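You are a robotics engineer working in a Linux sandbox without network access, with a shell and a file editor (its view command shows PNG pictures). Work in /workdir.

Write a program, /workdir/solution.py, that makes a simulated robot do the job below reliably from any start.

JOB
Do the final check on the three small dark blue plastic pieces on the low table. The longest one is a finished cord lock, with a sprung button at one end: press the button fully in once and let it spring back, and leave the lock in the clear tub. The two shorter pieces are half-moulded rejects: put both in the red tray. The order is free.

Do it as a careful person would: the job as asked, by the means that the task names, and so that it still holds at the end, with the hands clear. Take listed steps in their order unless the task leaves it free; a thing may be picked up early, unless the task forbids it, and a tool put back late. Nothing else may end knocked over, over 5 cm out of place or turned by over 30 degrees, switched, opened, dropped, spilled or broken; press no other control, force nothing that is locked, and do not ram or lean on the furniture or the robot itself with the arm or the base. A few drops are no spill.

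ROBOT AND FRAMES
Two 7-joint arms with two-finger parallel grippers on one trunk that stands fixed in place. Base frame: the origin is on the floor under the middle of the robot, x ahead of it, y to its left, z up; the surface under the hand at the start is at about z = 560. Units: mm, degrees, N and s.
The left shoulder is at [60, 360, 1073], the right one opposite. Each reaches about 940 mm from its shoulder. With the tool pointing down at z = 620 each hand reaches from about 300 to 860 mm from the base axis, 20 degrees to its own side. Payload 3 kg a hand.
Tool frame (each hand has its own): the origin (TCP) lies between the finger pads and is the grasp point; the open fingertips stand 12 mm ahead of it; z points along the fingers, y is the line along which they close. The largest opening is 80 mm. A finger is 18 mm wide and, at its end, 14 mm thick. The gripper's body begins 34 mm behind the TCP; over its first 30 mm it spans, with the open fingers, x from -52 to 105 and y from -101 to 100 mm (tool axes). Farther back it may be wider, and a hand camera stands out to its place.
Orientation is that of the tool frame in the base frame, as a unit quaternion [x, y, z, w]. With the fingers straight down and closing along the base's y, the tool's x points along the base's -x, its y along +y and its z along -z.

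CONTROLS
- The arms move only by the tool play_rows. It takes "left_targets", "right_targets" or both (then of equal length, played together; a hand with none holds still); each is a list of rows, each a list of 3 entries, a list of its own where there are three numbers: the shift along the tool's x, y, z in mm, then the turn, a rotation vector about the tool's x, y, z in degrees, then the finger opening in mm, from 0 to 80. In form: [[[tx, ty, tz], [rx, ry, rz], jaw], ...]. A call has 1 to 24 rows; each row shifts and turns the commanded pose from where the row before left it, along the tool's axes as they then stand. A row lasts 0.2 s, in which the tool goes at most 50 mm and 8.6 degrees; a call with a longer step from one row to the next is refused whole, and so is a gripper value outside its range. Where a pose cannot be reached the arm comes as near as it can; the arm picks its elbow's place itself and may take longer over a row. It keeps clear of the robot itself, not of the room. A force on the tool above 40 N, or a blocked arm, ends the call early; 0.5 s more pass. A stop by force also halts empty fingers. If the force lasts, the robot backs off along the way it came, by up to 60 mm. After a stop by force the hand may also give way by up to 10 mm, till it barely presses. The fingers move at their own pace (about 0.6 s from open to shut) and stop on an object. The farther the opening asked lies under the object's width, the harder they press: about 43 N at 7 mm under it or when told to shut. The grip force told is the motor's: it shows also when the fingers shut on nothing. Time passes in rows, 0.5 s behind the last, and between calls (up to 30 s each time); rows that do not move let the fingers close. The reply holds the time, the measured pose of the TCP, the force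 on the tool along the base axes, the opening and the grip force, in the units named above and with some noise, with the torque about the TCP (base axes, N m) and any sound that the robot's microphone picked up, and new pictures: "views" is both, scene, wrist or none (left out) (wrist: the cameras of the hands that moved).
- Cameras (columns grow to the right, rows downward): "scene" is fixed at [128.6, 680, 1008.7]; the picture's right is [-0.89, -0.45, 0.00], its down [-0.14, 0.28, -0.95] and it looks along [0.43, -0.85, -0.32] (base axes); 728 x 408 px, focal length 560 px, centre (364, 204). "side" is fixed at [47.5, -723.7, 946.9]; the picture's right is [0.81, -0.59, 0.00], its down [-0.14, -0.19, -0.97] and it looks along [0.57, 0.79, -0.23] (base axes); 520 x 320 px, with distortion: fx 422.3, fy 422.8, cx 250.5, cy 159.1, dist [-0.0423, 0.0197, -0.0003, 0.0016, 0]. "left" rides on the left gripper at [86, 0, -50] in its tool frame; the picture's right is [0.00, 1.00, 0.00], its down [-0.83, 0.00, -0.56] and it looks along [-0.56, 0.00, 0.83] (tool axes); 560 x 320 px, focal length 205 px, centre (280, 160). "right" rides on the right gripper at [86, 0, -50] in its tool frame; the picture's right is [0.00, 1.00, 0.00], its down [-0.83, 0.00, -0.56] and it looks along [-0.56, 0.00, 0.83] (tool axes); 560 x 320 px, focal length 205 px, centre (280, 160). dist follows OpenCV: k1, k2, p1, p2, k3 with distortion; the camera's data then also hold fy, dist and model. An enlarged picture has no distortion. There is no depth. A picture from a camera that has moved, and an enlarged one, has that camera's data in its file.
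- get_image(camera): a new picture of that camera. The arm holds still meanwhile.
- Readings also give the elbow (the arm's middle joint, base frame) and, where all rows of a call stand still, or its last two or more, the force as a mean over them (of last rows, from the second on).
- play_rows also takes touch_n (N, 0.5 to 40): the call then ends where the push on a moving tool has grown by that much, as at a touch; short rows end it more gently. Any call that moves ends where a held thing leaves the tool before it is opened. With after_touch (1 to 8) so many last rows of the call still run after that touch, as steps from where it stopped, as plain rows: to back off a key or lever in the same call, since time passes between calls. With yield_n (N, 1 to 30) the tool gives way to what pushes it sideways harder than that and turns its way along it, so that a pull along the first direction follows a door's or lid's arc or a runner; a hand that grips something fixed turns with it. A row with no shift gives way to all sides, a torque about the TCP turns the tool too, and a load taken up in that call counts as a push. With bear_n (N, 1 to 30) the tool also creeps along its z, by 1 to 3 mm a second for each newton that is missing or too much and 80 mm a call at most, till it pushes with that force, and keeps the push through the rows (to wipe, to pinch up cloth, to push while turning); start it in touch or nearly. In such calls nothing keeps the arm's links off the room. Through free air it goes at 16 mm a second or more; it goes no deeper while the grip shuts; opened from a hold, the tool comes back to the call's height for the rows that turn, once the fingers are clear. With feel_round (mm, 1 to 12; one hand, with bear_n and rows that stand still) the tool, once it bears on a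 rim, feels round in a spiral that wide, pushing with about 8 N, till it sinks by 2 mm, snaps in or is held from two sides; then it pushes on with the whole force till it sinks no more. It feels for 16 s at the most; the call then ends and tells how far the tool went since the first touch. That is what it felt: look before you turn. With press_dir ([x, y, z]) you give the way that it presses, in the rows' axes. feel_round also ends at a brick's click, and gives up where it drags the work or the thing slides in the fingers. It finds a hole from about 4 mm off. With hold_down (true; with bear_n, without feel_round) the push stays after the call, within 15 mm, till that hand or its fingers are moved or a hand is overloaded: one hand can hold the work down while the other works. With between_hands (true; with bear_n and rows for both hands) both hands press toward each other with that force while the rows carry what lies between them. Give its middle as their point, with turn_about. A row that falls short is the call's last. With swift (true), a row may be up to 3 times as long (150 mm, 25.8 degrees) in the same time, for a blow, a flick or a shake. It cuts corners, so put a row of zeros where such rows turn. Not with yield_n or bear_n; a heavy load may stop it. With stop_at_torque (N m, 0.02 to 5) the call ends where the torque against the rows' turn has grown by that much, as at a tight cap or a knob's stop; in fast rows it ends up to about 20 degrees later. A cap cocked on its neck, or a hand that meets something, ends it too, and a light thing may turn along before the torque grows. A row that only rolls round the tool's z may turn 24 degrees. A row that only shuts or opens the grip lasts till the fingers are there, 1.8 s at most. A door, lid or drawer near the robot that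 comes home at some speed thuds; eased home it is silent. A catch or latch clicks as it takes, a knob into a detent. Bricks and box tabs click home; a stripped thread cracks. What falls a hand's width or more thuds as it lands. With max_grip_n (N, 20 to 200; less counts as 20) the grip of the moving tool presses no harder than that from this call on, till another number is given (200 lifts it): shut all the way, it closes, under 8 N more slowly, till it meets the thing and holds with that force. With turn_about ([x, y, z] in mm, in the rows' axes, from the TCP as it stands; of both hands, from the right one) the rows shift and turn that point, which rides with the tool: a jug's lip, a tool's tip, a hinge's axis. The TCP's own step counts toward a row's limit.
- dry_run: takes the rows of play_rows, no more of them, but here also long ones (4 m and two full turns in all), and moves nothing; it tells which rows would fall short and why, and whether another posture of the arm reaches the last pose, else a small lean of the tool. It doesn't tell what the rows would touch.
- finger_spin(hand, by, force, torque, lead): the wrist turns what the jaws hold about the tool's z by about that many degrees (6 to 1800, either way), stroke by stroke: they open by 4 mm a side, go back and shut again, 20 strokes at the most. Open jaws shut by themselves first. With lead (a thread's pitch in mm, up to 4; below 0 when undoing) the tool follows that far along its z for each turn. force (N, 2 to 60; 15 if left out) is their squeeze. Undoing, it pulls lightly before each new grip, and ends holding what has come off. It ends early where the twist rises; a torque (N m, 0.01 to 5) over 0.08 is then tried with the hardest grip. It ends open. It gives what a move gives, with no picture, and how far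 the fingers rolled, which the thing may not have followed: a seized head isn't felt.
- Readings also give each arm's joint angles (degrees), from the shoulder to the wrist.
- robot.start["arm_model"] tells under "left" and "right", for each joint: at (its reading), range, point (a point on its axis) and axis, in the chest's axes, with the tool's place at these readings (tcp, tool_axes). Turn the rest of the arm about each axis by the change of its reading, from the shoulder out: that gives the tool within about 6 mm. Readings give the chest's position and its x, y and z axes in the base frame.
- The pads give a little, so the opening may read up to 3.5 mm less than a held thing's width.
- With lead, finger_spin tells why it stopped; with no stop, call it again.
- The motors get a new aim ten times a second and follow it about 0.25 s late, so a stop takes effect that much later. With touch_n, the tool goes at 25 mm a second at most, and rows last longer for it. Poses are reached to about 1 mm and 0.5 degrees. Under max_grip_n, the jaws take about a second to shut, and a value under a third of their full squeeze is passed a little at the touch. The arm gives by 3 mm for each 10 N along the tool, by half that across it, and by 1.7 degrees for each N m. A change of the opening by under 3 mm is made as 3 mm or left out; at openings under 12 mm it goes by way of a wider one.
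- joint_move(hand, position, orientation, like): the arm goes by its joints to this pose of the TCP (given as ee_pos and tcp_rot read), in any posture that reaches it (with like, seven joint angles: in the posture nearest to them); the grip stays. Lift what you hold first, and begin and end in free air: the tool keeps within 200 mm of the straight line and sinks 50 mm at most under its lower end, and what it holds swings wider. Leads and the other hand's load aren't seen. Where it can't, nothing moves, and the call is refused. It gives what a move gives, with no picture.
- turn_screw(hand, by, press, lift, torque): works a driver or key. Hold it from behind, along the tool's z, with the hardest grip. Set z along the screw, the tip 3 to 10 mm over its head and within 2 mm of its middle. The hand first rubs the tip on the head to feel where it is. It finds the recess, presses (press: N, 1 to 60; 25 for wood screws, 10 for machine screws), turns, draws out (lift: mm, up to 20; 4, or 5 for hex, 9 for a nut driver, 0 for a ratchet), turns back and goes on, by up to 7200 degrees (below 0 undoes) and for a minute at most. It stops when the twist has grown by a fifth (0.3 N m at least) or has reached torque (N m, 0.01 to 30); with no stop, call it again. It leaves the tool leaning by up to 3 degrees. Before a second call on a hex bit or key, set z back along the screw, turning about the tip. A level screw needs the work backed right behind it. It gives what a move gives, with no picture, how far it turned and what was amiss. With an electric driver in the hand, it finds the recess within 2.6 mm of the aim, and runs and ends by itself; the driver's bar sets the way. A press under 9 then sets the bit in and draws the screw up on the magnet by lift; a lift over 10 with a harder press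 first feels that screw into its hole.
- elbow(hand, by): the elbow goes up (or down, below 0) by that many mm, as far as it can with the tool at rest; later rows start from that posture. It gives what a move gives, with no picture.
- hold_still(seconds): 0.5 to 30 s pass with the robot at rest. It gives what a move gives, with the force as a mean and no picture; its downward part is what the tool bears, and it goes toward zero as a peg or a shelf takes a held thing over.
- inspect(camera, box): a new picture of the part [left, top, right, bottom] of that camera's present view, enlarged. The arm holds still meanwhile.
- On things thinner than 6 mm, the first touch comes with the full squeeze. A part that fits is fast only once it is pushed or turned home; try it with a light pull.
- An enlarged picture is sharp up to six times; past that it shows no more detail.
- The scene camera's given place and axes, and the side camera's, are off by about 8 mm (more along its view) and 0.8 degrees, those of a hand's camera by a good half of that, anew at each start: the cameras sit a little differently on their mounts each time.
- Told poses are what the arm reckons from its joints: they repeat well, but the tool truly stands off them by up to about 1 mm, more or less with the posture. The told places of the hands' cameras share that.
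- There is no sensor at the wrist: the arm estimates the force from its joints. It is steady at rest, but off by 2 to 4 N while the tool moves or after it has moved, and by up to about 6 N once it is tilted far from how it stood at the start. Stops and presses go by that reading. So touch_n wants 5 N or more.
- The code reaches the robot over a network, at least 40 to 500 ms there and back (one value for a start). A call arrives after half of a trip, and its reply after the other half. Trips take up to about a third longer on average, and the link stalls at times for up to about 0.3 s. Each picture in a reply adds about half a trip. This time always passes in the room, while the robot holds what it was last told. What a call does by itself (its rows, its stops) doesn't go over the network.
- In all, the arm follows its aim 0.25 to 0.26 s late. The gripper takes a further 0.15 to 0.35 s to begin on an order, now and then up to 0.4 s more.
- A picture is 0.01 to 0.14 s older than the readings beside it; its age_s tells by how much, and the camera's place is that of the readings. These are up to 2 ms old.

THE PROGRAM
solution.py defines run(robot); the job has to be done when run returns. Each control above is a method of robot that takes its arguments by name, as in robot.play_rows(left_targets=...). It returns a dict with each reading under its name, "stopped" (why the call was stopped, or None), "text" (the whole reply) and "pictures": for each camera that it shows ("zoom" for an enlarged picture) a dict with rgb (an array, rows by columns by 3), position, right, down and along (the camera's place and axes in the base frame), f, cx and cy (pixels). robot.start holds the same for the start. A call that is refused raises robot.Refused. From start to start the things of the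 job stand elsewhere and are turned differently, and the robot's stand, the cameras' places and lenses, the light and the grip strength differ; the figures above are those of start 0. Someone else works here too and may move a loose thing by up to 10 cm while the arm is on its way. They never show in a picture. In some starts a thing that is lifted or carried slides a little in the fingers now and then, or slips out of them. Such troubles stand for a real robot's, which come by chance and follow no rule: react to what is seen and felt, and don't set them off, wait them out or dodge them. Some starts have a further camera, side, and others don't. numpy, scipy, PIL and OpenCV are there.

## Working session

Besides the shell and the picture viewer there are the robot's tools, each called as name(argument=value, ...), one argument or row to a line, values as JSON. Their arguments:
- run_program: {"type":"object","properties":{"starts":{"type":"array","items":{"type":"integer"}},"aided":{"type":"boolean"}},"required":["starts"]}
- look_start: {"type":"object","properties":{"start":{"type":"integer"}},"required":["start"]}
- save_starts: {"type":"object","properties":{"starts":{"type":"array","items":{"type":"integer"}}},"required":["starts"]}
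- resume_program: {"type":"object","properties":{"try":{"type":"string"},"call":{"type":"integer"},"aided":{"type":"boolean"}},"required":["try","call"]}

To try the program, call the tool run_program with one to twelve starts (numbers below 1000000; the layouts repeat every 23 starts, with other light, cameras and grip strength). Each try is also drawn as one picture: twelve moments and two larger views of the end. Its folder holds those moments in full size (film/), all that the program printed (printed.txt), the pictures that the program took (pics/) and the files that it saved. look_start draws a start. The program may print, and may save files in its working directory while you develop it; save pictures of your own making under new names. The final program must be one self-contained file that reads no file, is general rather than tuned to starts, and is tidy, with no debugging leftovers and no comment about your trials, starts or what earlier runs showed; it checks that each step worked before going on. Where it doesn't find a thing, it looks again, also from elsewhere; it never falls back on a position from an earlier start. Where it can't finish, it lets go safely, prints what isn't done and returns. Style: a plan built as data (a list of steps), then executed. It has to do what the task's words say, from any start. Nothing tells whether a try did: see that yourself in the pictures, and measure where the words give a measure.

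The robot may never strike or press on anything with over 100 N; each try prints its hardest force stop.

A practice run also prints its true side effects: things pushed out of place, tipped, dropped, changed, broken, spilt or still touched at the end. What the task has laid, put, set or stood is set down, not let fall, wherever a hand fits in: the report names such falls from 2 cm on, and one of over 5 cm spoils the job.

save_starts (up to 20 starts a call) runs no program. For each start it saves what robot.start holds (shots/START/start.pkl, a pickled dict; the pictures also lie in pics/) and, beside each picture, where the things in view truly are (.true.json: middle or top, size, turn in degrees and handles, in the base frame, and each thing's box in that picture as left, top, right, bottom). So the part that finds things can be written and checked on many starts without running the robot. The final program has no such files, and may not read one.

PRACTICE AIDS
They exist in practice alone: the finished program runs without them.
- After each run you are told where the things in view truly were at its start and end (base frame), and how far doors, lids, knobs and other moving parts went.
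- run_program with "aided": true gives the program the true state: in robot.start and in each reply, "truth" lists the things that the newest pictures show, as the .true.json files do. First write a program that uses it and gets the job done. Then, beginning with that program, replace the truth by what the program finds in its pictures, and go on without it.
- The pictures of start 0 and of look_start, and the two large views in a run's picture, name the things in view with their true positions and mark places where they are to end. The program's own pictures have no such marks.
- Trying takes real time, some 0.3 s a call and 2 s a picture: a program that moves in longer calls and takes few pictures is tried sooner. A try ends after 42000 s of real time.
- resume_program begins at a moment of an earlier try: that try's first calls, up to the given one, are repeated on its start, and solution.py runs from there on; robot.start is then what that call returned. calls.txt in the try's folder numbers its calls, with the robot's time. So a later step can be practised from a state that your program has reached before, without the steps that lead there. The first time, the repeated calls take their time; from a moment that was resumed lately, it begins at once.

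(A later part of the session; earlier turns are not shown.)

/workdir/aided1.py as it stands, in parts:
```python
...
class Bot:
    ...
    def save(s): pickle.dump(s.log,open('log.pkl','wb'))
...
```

run_program(
  starts=[4026,4027,4028,4029,4030,4031,4032,4033,4034,4035,4036,4054],
)

```text
start 4026: the program ran to its end; ended at 152 s after 133 calls; force stops 0; side effects: none; picture: runs/020_start4026/film.png
truly, at the start (base frame, mm): finished cord lock middle [458.0, -51.0, 565.0], turned 85.0 degrees; empty clear tub middle [727.0, 53.0, 591.0], turned 144.0 degrees; half-moulded barrel middle [446.0, 30.0, 565.0], turned 85.0 degrees; red parts tray middle [657.0, -163.0, 577.0], turned 175.0 degrees; half-moulded plunger middle [431.0, -129.0, 563.0], turned 85.0 degrees; parcel scale middle [644.0, 313.0, 575.0], turned 85.0 degrees; wing nut middle [558.0, -61.0, 570.0], turned 85.0 degrees
truly, at the end (base frame, mm): finished cord lock middle [701.0, 67.0, 569.0], turned 40.0 degrees; cord lock button middle [708.0, 59.0, 569.0], slid to -0.0 (shut 0.0, open 5.0); empty clear tub middle [727.0, 53.0, 591.0], turned 144.0 degrees; half-moulded barrel middle [654.0, -163.0, 569.0], turned 109.0 degrees; red parts tray middle [657.0, -163.0, 577.0], turned 175.0 degrees; half-moulded plunger middle [700.0, -168.0, 567.0], turned 89.0 degrees; parcel scale middle [644.0, 313.0, 575.0], turned 85.0 degrees
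truly, parts that move: cord lock button slides from 0 (shut) to 5 (open) mm: -0 at the start, -0 to 5 on the way, -0 at the end; parcel scale tare button slides from 0 (shut) to 2 (open) mm: -0 at the start, -0 to -0 on the way, -0 at the end
The job is done.

start 4027: the program ran to its end; ended at 202 s after 139 calls; force stops 0; side effects: none; picture: runs/020_start4027/film.png
truly, at the start (base frame, mm): finished cord lock middle [520.0, 14.0, 565.0], turned 94.0 degrees; cord lock button middle [531.0, 15.0, 565.0], slid to -0.0 (shut 0.0, open 5.0); empty clear tub middle [788.0, 108.0, 591.0], turned -175.0 degrees; half-moulded barrel middle [495.0, 92.0, 565.0], turned 94.0 degrees; red parts tray middle [721.0, -136.0, 577.0], turned 94.0 degrees; parcel scale middle [645.0, 403.0, 575.0], turned 94.0 degrees; parcel scale tare button middle [780.0, 500.0, 591.0], slid to -0.0 (shut 0.0, open 2.0); wing nut middle [620.0, 21.0, 570.0], turned 94.0 degrees
truly, at the end (base frame, mm): finished cord lock middle [769.0, 109.0, 569.0], turned 93.0 degrees; cord lock button middle [780.0, 110.0, 569.0], slid to -0.0 (shut 0.0, open 5.0); empty clear tub middle [788.0, 108.0, 591.0], turned -175.0 degrees; half-moulded barrel middle [719.0, -135.0, 569.0], turned 109.0 degrees; red parts tray middle [721.0, -136.0, 577.0], turned 94.0 degrees; half-moulded plunger middle [718.0, -98.0, 567.0], turned 18.0 degrees; parcel scale middle [645.0, 403.0, 575.0], turned 94.0 degrees
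truly, parts that move: cord lock button slides from 0 (shut) to 5 (open) mm: -0 at the start, -0 to 5 on the way, -0 at the end; parcel scale tare button slides from 0 (shut) to 2 (open) mm: -0 at the start, -0 to -0 on the way, -0 at the end
The job is done.

start 4028: the program ran to its end; ended at 182 s after 127 calls; force stops 0; side effects: none; picture: runs/020_start4028/film.png
truly, at the start (base frame, mm): finished cord lock middle [461.0, 26.0, 565.0], turned 93.0 degrees; cord lock button middle [472.0, 27.0, 565.0], slid to -0.0 (shut 0.0, open 5.0); empty clear tub middle [714.0, 98.0, 591.0], turned -84.0 degrees; half-moulded barrel middle [436.0, 105.0, 565.0], turned 93.0 degrees; red parts tray middle [824.0, -93.0, 577.0], turned -51.0 degrees; parcel scale middle [589.0, 414.0, 575.0], turned 93.0 degrees; wing nut middle [561.0, 32.0, 570.0], turned 93.0 degrees; parcel scale tare button middle [726.0, 509.0, 591.0], slid to -0.0 (shut 0.0, open 2.0)
truly, at the end (base frame, mm): finished cord lock middle [688.0, 99.0, 569.0], turned 88.0 degrees; cord lock button middle [700.0, 99.0, 569.0], slid to -0.0 (shut 0.0, open 5.0); empty clear tub middle [714.0, 98.0, 591.0], turned -84.0 degrees; half-moulded barrel middle [823.0, -76.0, 569.0], turned 129.0 degrees; red parts tray middle [824.0, -93.0, 577.0], turned -51.0 degrees; parcel scale middle [589.0, 414.0, 575.0], turned 93.0 degrees
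truly, parts that move: cord lock button slides from 0 (shut) to 5 (open) mm: -0 at the start, -0 to 5 on the way, -0 at the end; parcel scale tare button slides from 0 (shut) to 2 (open) mm: -0 at the start, -0 to -0 on the way, -0 at the end
The job is done.

start 4029: the program ran to its end; ended at 173 s after 134 calls; force stops 0; side effects: none; picture: runs/020_start4029/film.png
truly, at the start (base frame, mm): finished cord lock middle [471.0, 82.0, 565.0], turned 96.0 degrees; cord lock button middle [483.0, 83.0, 565.0], slid to -0.0 (shut 0.0, open 5.0); empty clear tub middle [664.0, 204.0, 591.0], turned 1.0 degrees; half-moulded barrel middle [444.0, 160.0, 565.0], turned 96.0 degrees; red parts tray middle [603.0, -130.0, 577.0], turned 121.0 degrees; half-moulded plunger middle [459.0, 1.0, 563.0], turned 96.0 degrees; parcel scale middle [584.0, 475.0, 575.0], turned 96.0 degrees; parcel scale tare button middle [717.0, 575.0, 591.0], slid to -0.0 (shut 0.0, open 2.0); wing nut middle [571.0, 92.0, 570.0], turned 96.0 degrees
truly, at the end (base frame, mm): finished cord lock middle [639.0, 213.0, 569.0], turned 76.0 degrees; cord lock button middle [650.0, 210.0, 569.0], slid to -0.0 (shut 0.0, open 5.0); empty clear tub middle [664.0, 204.0, 591.0], turned 1.0 degrees; half-moulded barrel middle [583.0, -94.0, 569.0], turned 28.0 degrees; red parts tray middle [603.0, -130.0, 577.0], turned 121.0 degrees; half-moulded plunger middle [600.0, -131.0, 568.0], turned 49.0 degrees; parcel scale middle [584.0, 475.0, 575.0], turned 96.0 degrees; cord lock barrel middle [536.0, -855.0, 725.0], turned 8.0 degrees; cord lock barrel middle [502.0, -866.0, 725.0], turned 131.0 degrees
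truly, parts that move: cord lock button slides from 0 (shut) to 5 (open) mm: -0 at the start, -0 to 5 on the way, -0 at the end; parcel scale tare button slides from 0 (shut) to 2 (open) mm: -0 at the start, -0 to -0 on the way, -0 at the end
The job is done.

start 4030: the program ran to its end; ended at 194 s after 139 calls; force stops 0; side effects: none; picture: runs/020_start4030/film.png
truly, at the start (base frame, mm): finished cord lock middle [500.0, -29.0, 565.0], turned 84.0 degrees; cord lock button middle [511.0, -30.0, 565.0], slid to -0.0 (shut 0.0, open 5.0); empty clear tub middle [701.0, 80.0, 591.0], turned 92.0 degrees; half-moulded barrel middle [488.0, 53.0, 565.0], turned 84.0 degrees; red parts tray middle [586.0, -250.0, 577.0], turned 20.0 degrees; half-moulded plunger middle [471.0, -106.0, 563.0], turned 84.0 degrees; parcel scale middle [689.0, 333.0, 575.0], turned 84.0 degrees; wing nut middle [599.0, -39.0, 570.0], turned 84.0 degrees
truly, at the end (base frame, mm): finished cord lock middle [676.0, 78.0, 569.0], turned 86.0 degrees; cord lock button middle [687.0, 78.0, 569.0], slid to -0.0 (shut 0.0, open 5.0); empty clear tub middle [701.0, 80.0, 591.0], turned 92.0 degrees; half-moulded barrel middle [618.0, -239.0, 569.0], turned 100.0 degrees; red parts tray middle [586.0, -250.0, 577.0], turned 20.0 degrees; half-moulded plunger middle [584.0, -252.0, 568.0], turned 103.0 degrees
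truly, parts that move: cord lock button slides from 0 (shut) to 5 (open) mm: -0 at the start, -0 to 5 on the way, -0 at the end; parcel scale tare button slides from 0 (shut) to 2 (open) mm: -0 at the start, -0 to -0 on the way, -0 at the end
The job is done.

start 4031: the program ran to its end; ended at 132 s after 116 calls; force stops 0; side effects: none; picture: runs/020_start4031/film.png
truly, at the start (base frame, mm): finished cord lock middle [540.0, -42.0, 565.0], turned 85.0 degrees; empty clear tub middle [809.0, -26.0, 591.0], turned -104.0 degrees; half-moulded barrel middle [527.0, 39.0, 565.0], turned 85.0 degrees; red parts tray middle [705.0, -230.0, 577.0], turned 79.0 degrees; wing nut middle [640.0, -50.0, 570.0], turned 85.0 degrees; parcel scale middle [721.0, 324.0, 575.0], turned 85.0 degrees
truly, at the end (base frame, mm): finished cord lock middle [795.0, -51.0, 569.0], turned -103.0 degrees; cord lock button middle [806.0, -54.0, 569.0], slid to -0.0 (shut 0.0, open 5.0); empty clear tub middle [809.0, -26.0, 591.0], turned -104.0 degrees; half-moulded barrel middle [711.0, -196.0, 569.0], turned 146.0 degrees; red parts tray middle [705.0, -230.0, 577.0], turned 79.0 degrees
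truly, parts that move: cord lock button slides from 0 (shut) to 5 (open) mm: -0 at the start, -0 to 5 on the way, -0 at the end; parcel scale tare button slides from 0 (shut) to 2 (open) mm: -0 at the start, -0 to -0 on the way, -0 at the end
The job is done.

start 4032: the program ran to its end; ended at 184 s after 128 calls; force stops 0; side effects: none; picture: runs/020_start4032/film.png
truly, at the start (base frame, mm): finished cord lock middle [450.0, 73.0, 565.0], turned 95.0 degrees; cord lock button middle [461.0, 74.0, 565.0], slid to -0.0 (shut 0.0, open 5.0); empty clear tub middle [689.0, 148.0, 591.0], turned 171.0 degrees; half-moulded barrel middle [423.0, 151.0, 565.0], turned 95.0 degrees; red parts tray middle [759.0, -70.0, 577.0], turned -82.0 degrees; half-moulded plunger middle [438.0, -9.0, 563.0], turned 95.0 degrees; parcel scale middle [565.0, 465.0, 575.0], turned 95.0 degrees; parcel scale tare button middle [699.0, 565.0, 591.0], slid to -0.0 (shut 0.0, open 2.0); wing nut middle [550.0, 82.0, 570.0], turned 95.0 degrees
truly, at the end (base frame, mm): finished cord lock middle [664.0, 157.0, 569.0], turned 72.0 degrees; cord lock button middle [675.0, 154.0, 569.0], slid to -0.0 (shut 0.0, open 5.0); empty clear tub middle [689.0, 148.0, 591.0], turned 171.0 degrees; half-moulded barrel middle [756.0, -81.0, 569.0], turned 112.0 degrees; red parts tray middle [759.0, -70.0, 577.0], turned -82.0 degrees; half-moulded plunger middle [741.0, -42.0, 568.0], turned 112.0 degrees; parcel scale middle [565.0, 465.0, 575.0], turned 95.0 degrees; cord lock barrel middle [509.0, -865.0, 725.0], turned 8.0 degrees; parcel scale tare button middle [699.0, 565.0, 591.0], slid to -0.0 (shut 0.0, open 2.0)
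truly, parts that move: cord lock button slides from 0 (shut) to 5 (open) mm: -0 at the start, -0 to 5 on the way, -0 at the end; parcel scale tare button slides from 0 (shut) to 2 (open) mm: -0 at the start, -0 to -0 on the way, -0 at the end
The job is done.

start 4033: the program ran to its end; ended at 158 s after 140 calls; force stops 0; side effects: none; picture: runs/020_start4033/film.png
truly, at the start (base frame, mm): finished cord lock middle [496.0, 37.0, 565.0], turned 97.0 degrees; cord lock button middle [508.0, 38.0, 565.0], slid to -0.0 (shut 0.0, open 5.0); empty clear tub middle [734.0, 174.0, 591.0], turned 61.0 degrees; half-moulded barrel middle [467.0, 114.0, 565.0], turned 97.0 degrees; red parts tray middle [770.0, -85.0, 577.0], turned 93.0 degrees; half-moulded plunger middle [486.0, -45.0, 563.0], turned 97.0 degrees; parcel scale middle [601.0, 432.0, 575.0], turned 97.0 degrees; parcel scale tare button middle [732.0, 535.0, 591.0], slid to -0.0 (shut 0.0, open 2.0); wing nut middle [596.0, 48.0, 570.0], turned 97.0 degrees
truly, at the end (base frame, mm): finished cord lock middle [707.0, 182.0, 569.0], turned 74.0 degrees; cord lock button middle [718.0, 179.0, 569.0], slid to -0.0 (shut 0.0, open 5.0); empty clear tub middle [734.0, 174.0, 591.0], turned 61.0 degrees; half-moulded barrel middle [752.0, -115.0, 569.0], turned 91.0 degrees; red parts tray middle [770.0, -85.0, 577.0], turned 93.0 degrees; half-moulded plunger middle [770.0, -78.0, 568.0], turned -62.0 degrees; parcel scale middle [601.0, 432.0, 575.0], turned 97.0 degrees
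truly, parts that move: cord lock button slides from 0 (shut) to 5 (open) mm: -0 at the start, -0 to 5 on the way, -0 at the end; parcel scale tare button slides from 0 (shut) to 2 (open) mm: -0 at the start, -0 to -0 on the way, -0 at the end
The job is done.

start 4034: the program ran to its end; ended at 179 s after 130 calls; force stops 0; side effects: none; picture: runs/020_start4034/film.png
truly, at the start (base frame, mm): finished cord lock middle [505.0, 62.0, 565.0], turned 91.0 degrees; empty clear tub middle [577.0, 215.0, 591.0], turned 1.0 degrees; half-moulded barrel middle [483.0, 141.0, 565.0], turned 91.0 degrees; red parts tray middle [713.0, -124.0, 577.0], turned 176.0 degrees; half-moulded plunger middle [487.0, -19.0, 563.0], turned 91.0 degrees; wing nut middle [605.0, 65.0, 570.0], turned 91.0 degrees; parcel scale middle [645.0, 446.0, 575.0], turned 91.0 degrees
truly, at the end (base frame, mm): finished cord lock middle [560.0, 199.0, 569.0], turned 138.0 degrees; cord lock button middle [568.0, 208.0, 569.0], slid to -0.0 (shut 0.0, open 5.0); empty clear tub middle [577.0, 215.0, 591.0], turned 1.0 degrees; half-moulded barrel middle [712.0, -129.0, 569.0], turned 111.0 degrees; red parts tray middle [713.0, -124.0, 577.0], turned 176.0 degrees; parcel scale middle [645.0, 446.0, 575.0], turned 91.0 degrees; cord lock barrel middle [503.0, -878.0, 725.0], turned 4.0 degrees
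truly, parts that move: cord lock button slides from 0 (shut) to 5 (open) mm: -0 at the start, -0 to 5 on the way, -0 at the end; parcel scale tare button slides from 0 (shut) to 2 (open) mm: -0 at the start, -0 to -0 on the way, -0 at the end
The job is done.

start 4035: the program ran to its end; ended at 154 s after 132 calls; force stops 0; side effects: none; picture: runs/020_start4035/film.png
truly, at the start (base frame, mm): finished cord lock middle [468.0, 58.0, 565.0], turned 92.0 degrees; cord lock button middle [479.0, 58.0, 565.0], slid to -0.0 (shut 0.0, open 5.0); empty clear tub middle [627.0, 193.0, 591.0], turned 97.0 degrees; half-moulded barrel middle [446.0, 137.0, 565.0], turned 92.0 degrees; red parts tray middle [706.0, -131.0, 577.0], turned 32.0 degrees; half-moulded plunger middle [450.0, -23.0, 563.0], turned 92.0 degrees; parcel scale middle [608.0, 442.0, 575.0], turned 92.0 degrees; wing nut middle [568.0, 60.0, 570.0], turned 92.0 degrees
truly, at the end (base frame, mm): finished cord lock middle [600.0, 201.0, 569.0], turned 74.0 degrees; cord lock button middle [611.0, 198.0, 569.0], slid to -0.0 (shut 0.0, open 5.0); empty clear tub middle [627.0, 193.0, 591.0], turned 97.0 degrees; half-moulded barrel middle [673.0, -149.0, 569.0], turned 110.0 degrees; red parts tray middle [706.0, -131.0, 577.0], turned 32.0 degrees; half-moulded plunger middle [705.0, -131.0, 568.0], turned 110.0 degrees; parcel scale middle [608.0, 442.0, 575.0], turned 92.0 degrees
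truly, parts that move: cord lock button slides from 0 (shut) to 5 (open) mm: -0 at the start, -0 to 5 on the way, -0 at the end; parcel scale tare button slides from 0 (shut) to 2 (open) mm: -0 at the start, -0 to -0 on the way, -0 at the end
The job is done.

start 4036: the program ran to its end; ended at 187 s after 134 calls; force stops 0; side effects: none; picture: runs/020_start4036/film.png
truly, at the start (base frame, mm): finished cord lock middle [453.0, 7.0, 565.0], turned 95.0 degrees; cord lock button middle [464.0, 8.0, 565.0], slid to -0.0 (shut 0.0, open 5.0); empty clear tub middle [693.0, 64.0, 591.0], turned -161.0 degrees; half-moulded barrel middle [426.0, 86.0, 565.0], turned 95.0 degrees; red parts tray middle [714.0, -137.0, 577.0], turned 52.0 degrees; half-moulded plunger middle [439.0, -74.0, 563.0], turned 95.0 degrees; parcel scale middle [572.0, 398.0, 575.0], turned 95.0 degrees; wing nut middle [552.0, 15.0, 570.0], turned 95.0 degrees
truly, at the end (base frame, mm): finished cord lock middle [667.0, 56.0, 569.0], turned 104.0 degrees; cord lock button middle [678.0, 59.0, 569.0], slid to -0.0 (shut 0.0, open 5.0); empty clear tub middle [693.0, 64.0, 591.0], turned -161.0 degrees; half-moulded barrel middle [710.0, -138.0, 569.0], turned 109.0 degrees; red parts tray middle [714.0, -137.0, 577.0], turned 52.0 degrees; half-moulded plunger middle [734.0, -110.0, 568.0], turned 154.0 degrees; parcel scale middle [572.0, 398.0, 575.0], turned 95.0 degrees
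truly, parts that move: cord lock button slides from 0 (shut) to 5 (open) mm: -0 at the start, -0 to 5 on the way, -0 at the end; parcel scale tare button slides from 0 (shut) to 2 (open) mm: -0 at the start, -0 to -0 on the way, -0 at the end
The job is done.

start 4054: the program ran to its end; ended at 140 s after 120 calls; force stops 0; side effects: none; picture: runs/020_start4054/film.png
truly, at the start (base frame, mm): finished cord lock middle [540.0, -42.0, 565.0], turned 85.0 degrees; cord lock button middle [551.0, -43.0, 565.0], slid to -0.0 (shut 0.0, open 5.0); empty clear tub middle [809.0, -26.0, 591.0], turned -104.0 degrees; half-moulded barrel middle [527.0, 39.0, 565.0], turned 85.0 degrees; red parts tray middle [705.0, -230.0, 577.0], turned 79.0 degrees; half-moulded plunger middle [514.0, -120.0, 563.0], turned 85.0 degrees; wing nut middle [640.0, -50.0, 570.0], turned 85.0 degrees; parcel scale middle [721.0, 324.0, 575.0], turned 85.0 degrees
truly, at the end (base frame, mm): finished cord lock middle [794.0, -29.0, 569.0], turned 114.0 degrees; cord lock button middle [804.0, -25.0, 569.0], slid to -0.0 (shut 0.0, open 5.0); empty clear tub middle [809.0, -26.0, 591.0], turned -104.0 degrees; half-moulded barrel middle [698.0, -266.0, 569.0], turned 148.0 degrees; red parts tray middle [705.0, -230.0, 577.0], turned 79.0 degrees; half-moulded plunger middle [705.0, -231.0, 567.0], turned 103.0 degrees
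truly, parts that move: cord lock button slides from 0 (shut) to 5 (open) mm: -0 at the start, -0 to 5 on the way, -0 at the end; parcel scale tare button slides from 0 (shut) to 2 (open) mm: -0 at the start, -0 to -0 on the way, -0 at the end
The job is done.
```

```bash
cd /workdir && cat > endpics.py <<'E'
# last enlarged pictures of the tray and of the tub in each try
import sys,glob,numpy as np
from PIL import Image, ImageDraw
ds=sorted(glob.glob(sys.argv[1])); W,H=420,240
im=Image.new('RGB',(W*4,H*((len(ds)+1)//2)))
for k,d in enumerate(ds):
    fs=sorted(glob.glob(d+'/pics/*_zoom.png')); tray=tub=None
    for f in fs[::-1]:
        a=np.asarray(Image.open(f).convert('RGB')).astype(float); c=a[100:220,200:360]
        red=(c[...,0]-c[...,1]>np.maximum(c[...,1]-c[...,2],0)+0.07*(c[...,0]+c[...,1]+20)).mean()>0.3
        if red and tray is None: tray=f
        if not red and tub is None: tub=f
        if tray and tub: break
    for j,f in enumerate((tray,tub)):
        i=Image.open(f).convert('RGB').resize((W,H)); ImageDraw.Draw(i).text((3,3),d.split('start')[1]+' '+f.split('/')[-1],fill=(255,255,255))
        im.paste(i,((k%2*2+j)*W,k//2*H))
im.save(sys.argv[2])
E
python endpics.py 'runs/019_*' v/a.png; python endpics.py 'runs/020_*' v/b.png
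```

```text
(no output)
```

View /workdir/v/a.png

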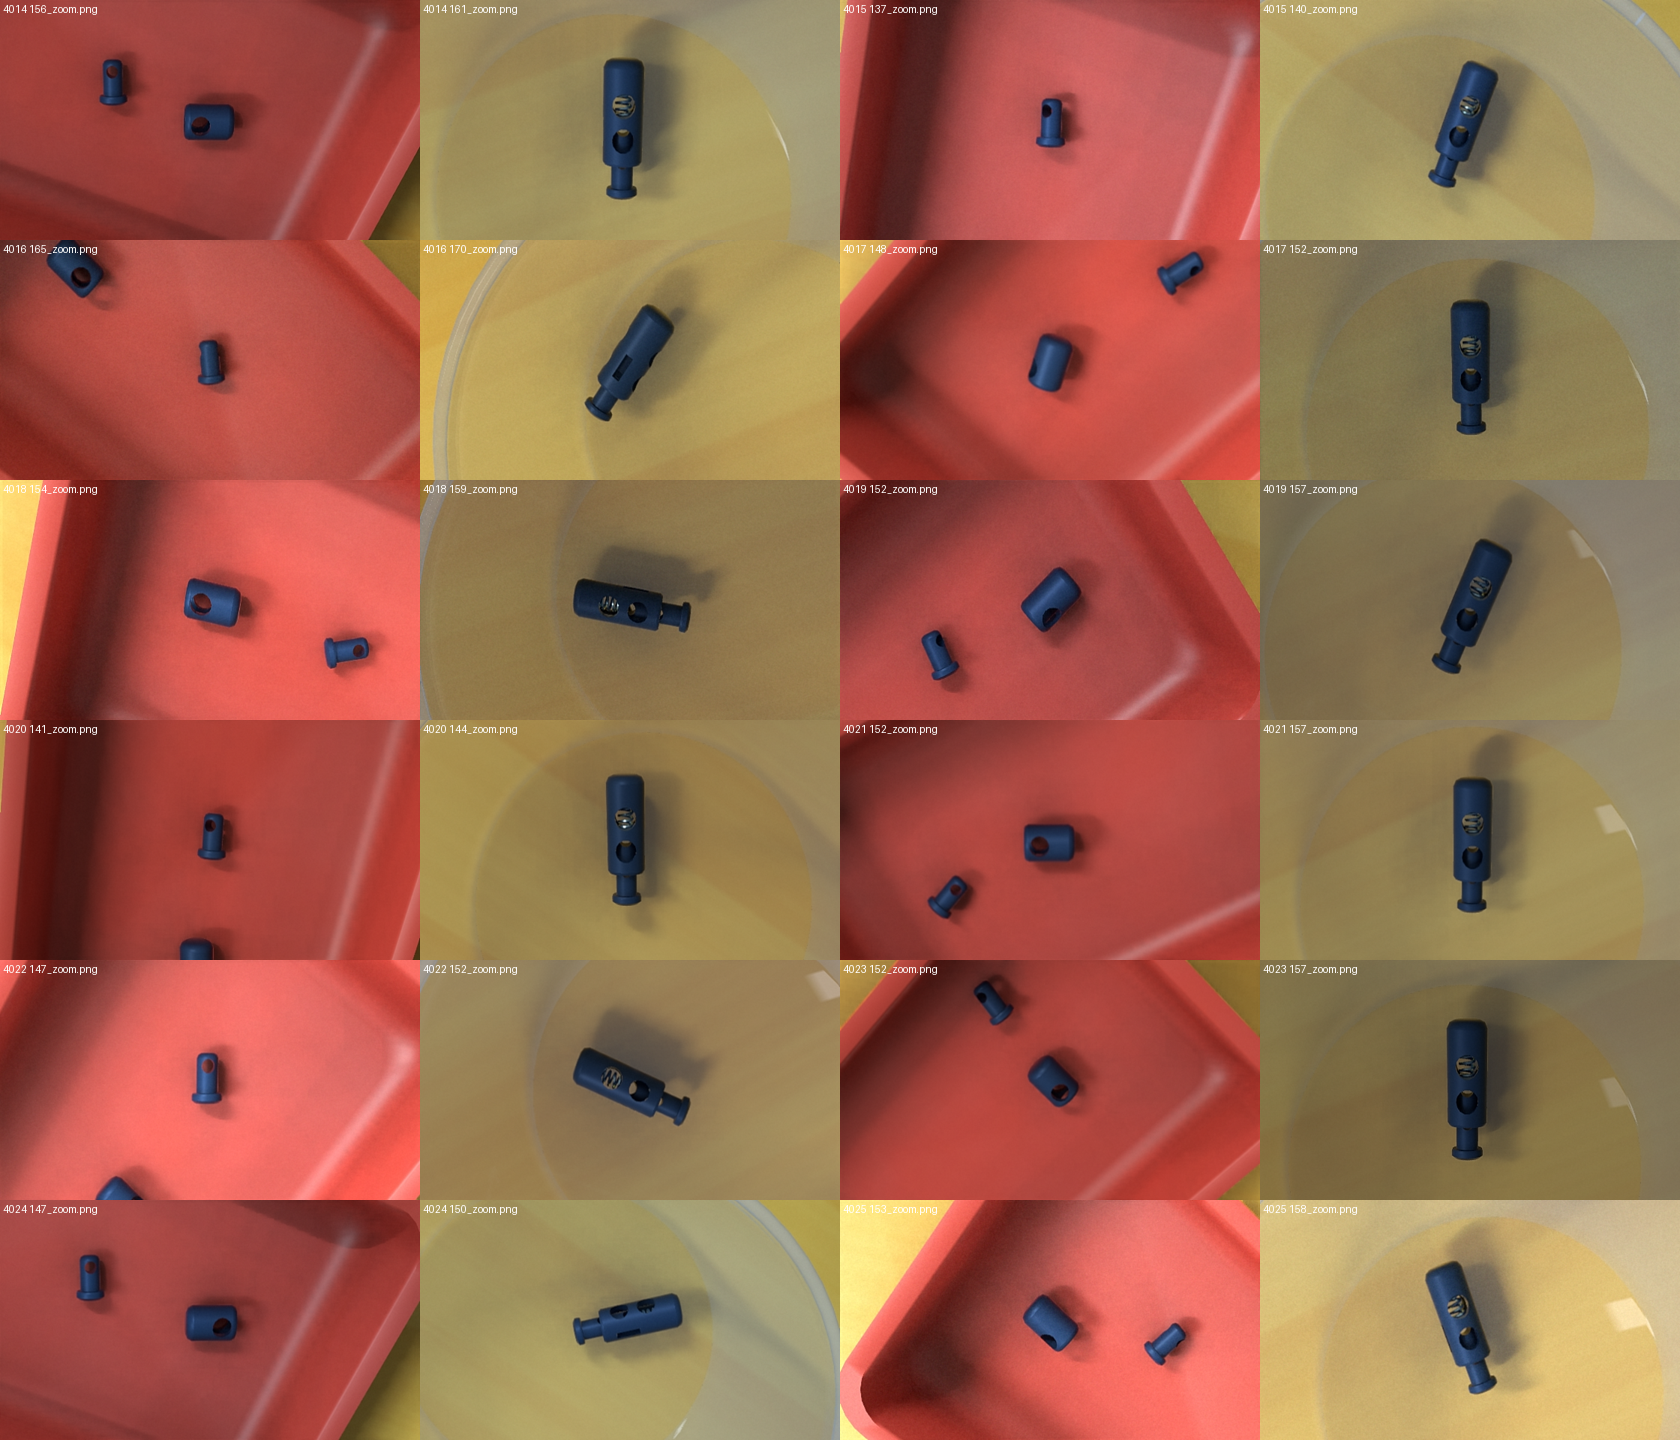

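View /workdir/v/b.png

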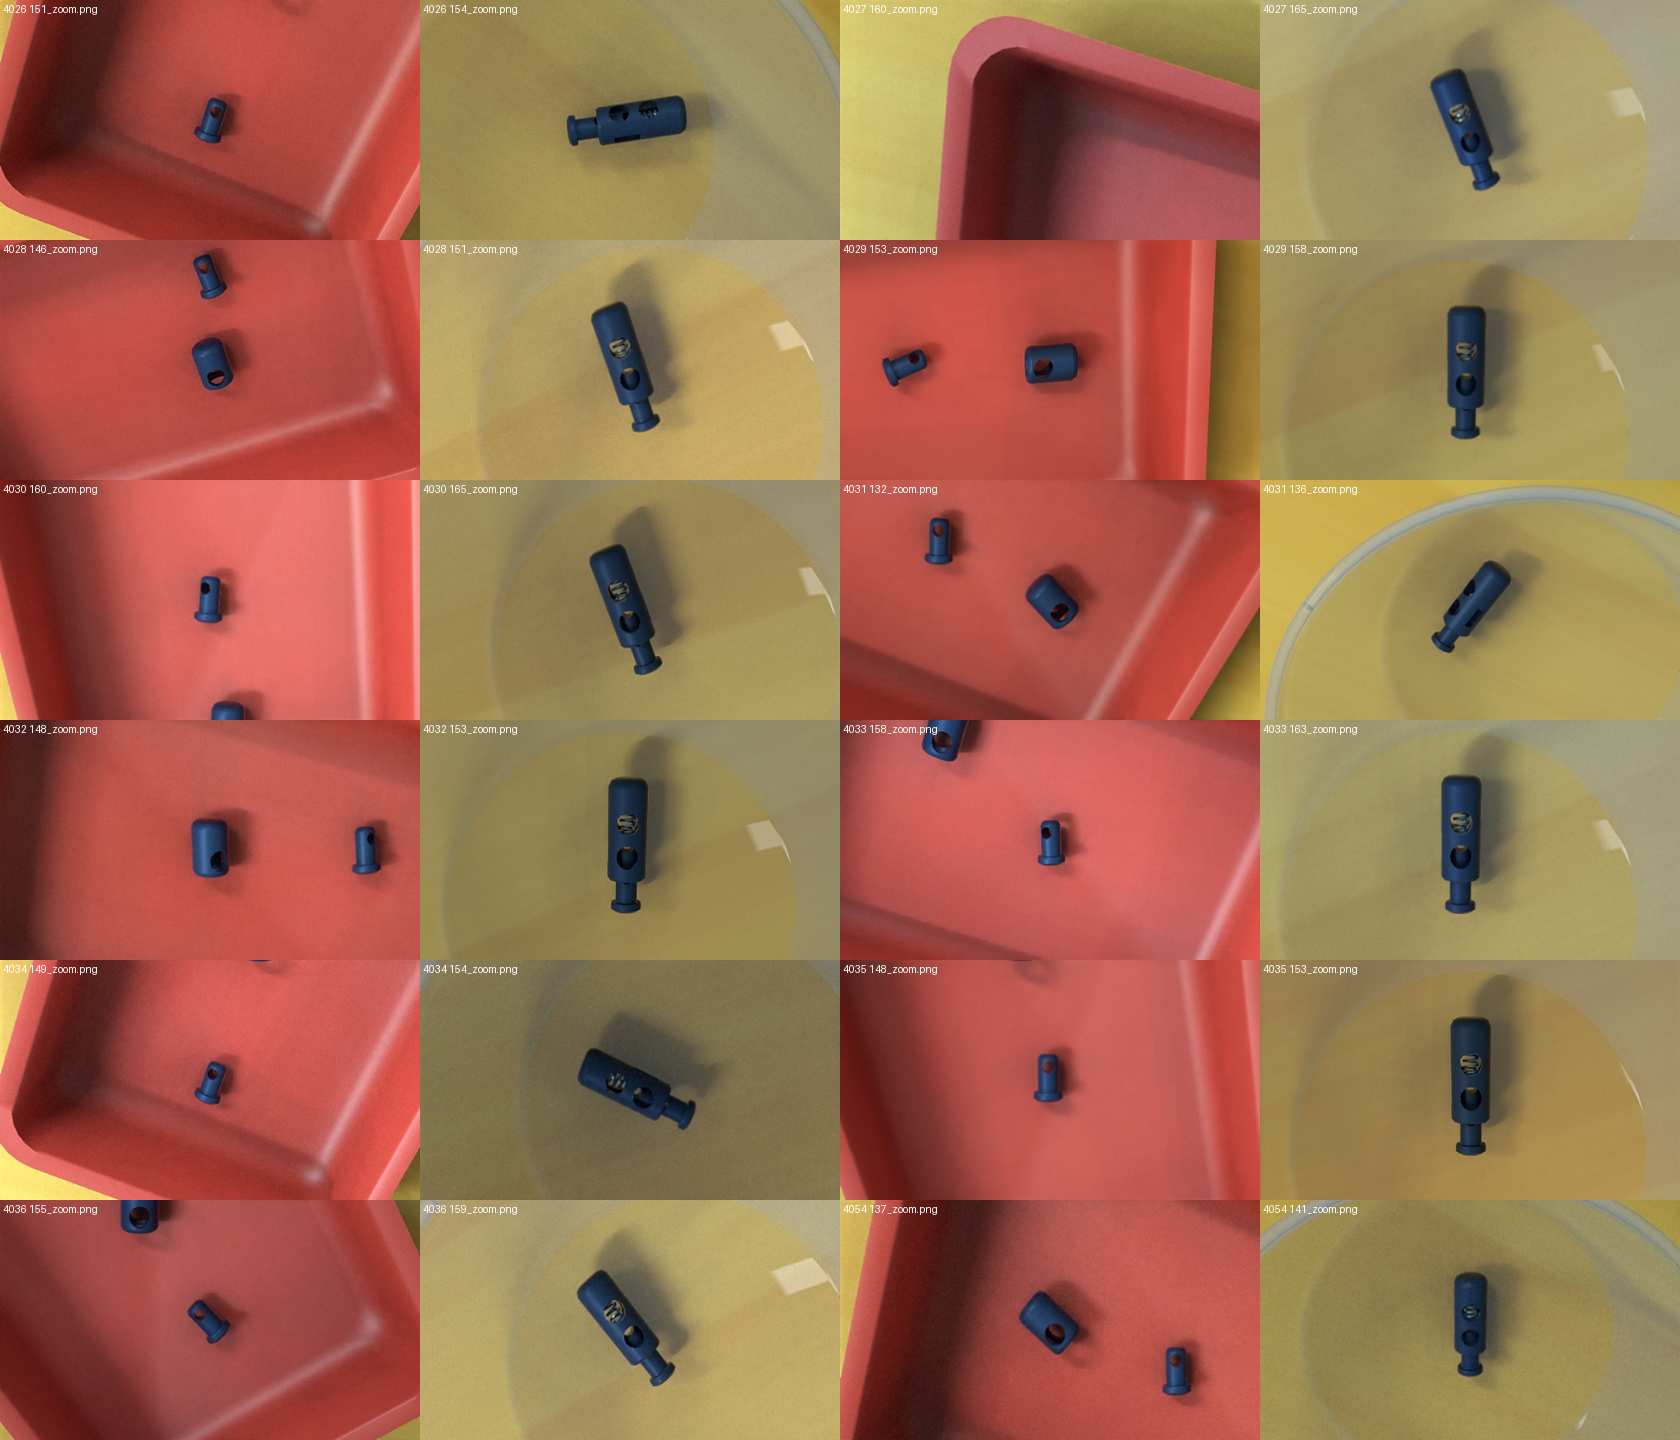

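```bash
cd /workdir && md5sum solution.py runs/019_start4014/solution.py runs/020_start4054/solution.py && grep -n -i -E "pickle|truth|dev |open\(\"|FAULT" solution.py; tail -15 solution.py; cat runs/019_*/printed.txt runs/020_*/printed.txt | sort | uniq -c
```

```text
a93065f7670f50c297b646139937776d  solution.py
a93065f7670f50c297b646139937776d  runs/019_start4014/solution.py
a93065f7670f50c297b646139937776d  runs/020_start4054/solution.py
226:        pad = max(regions(ndimage.binary_opening(dark, iterations=2), 1500), key=np.sum, default=None)


def run(robot):
    job, undone = Job(robot), []
    for step in PLAN:
        for _ in range(0 if step.needs in undone else step.attempts):
            try:
                job.make_safe()
                getattr(job, step.action)(*step.args)
                break
            except (Trouble, robot.Refused) as trouble:
                print(f"{step.title}: {trouble}")
        else:
            undone.append(step.title)
    print("Not done: " + "; ".join(undone) if undone else "The job is done.")
     24 The job is done.
```

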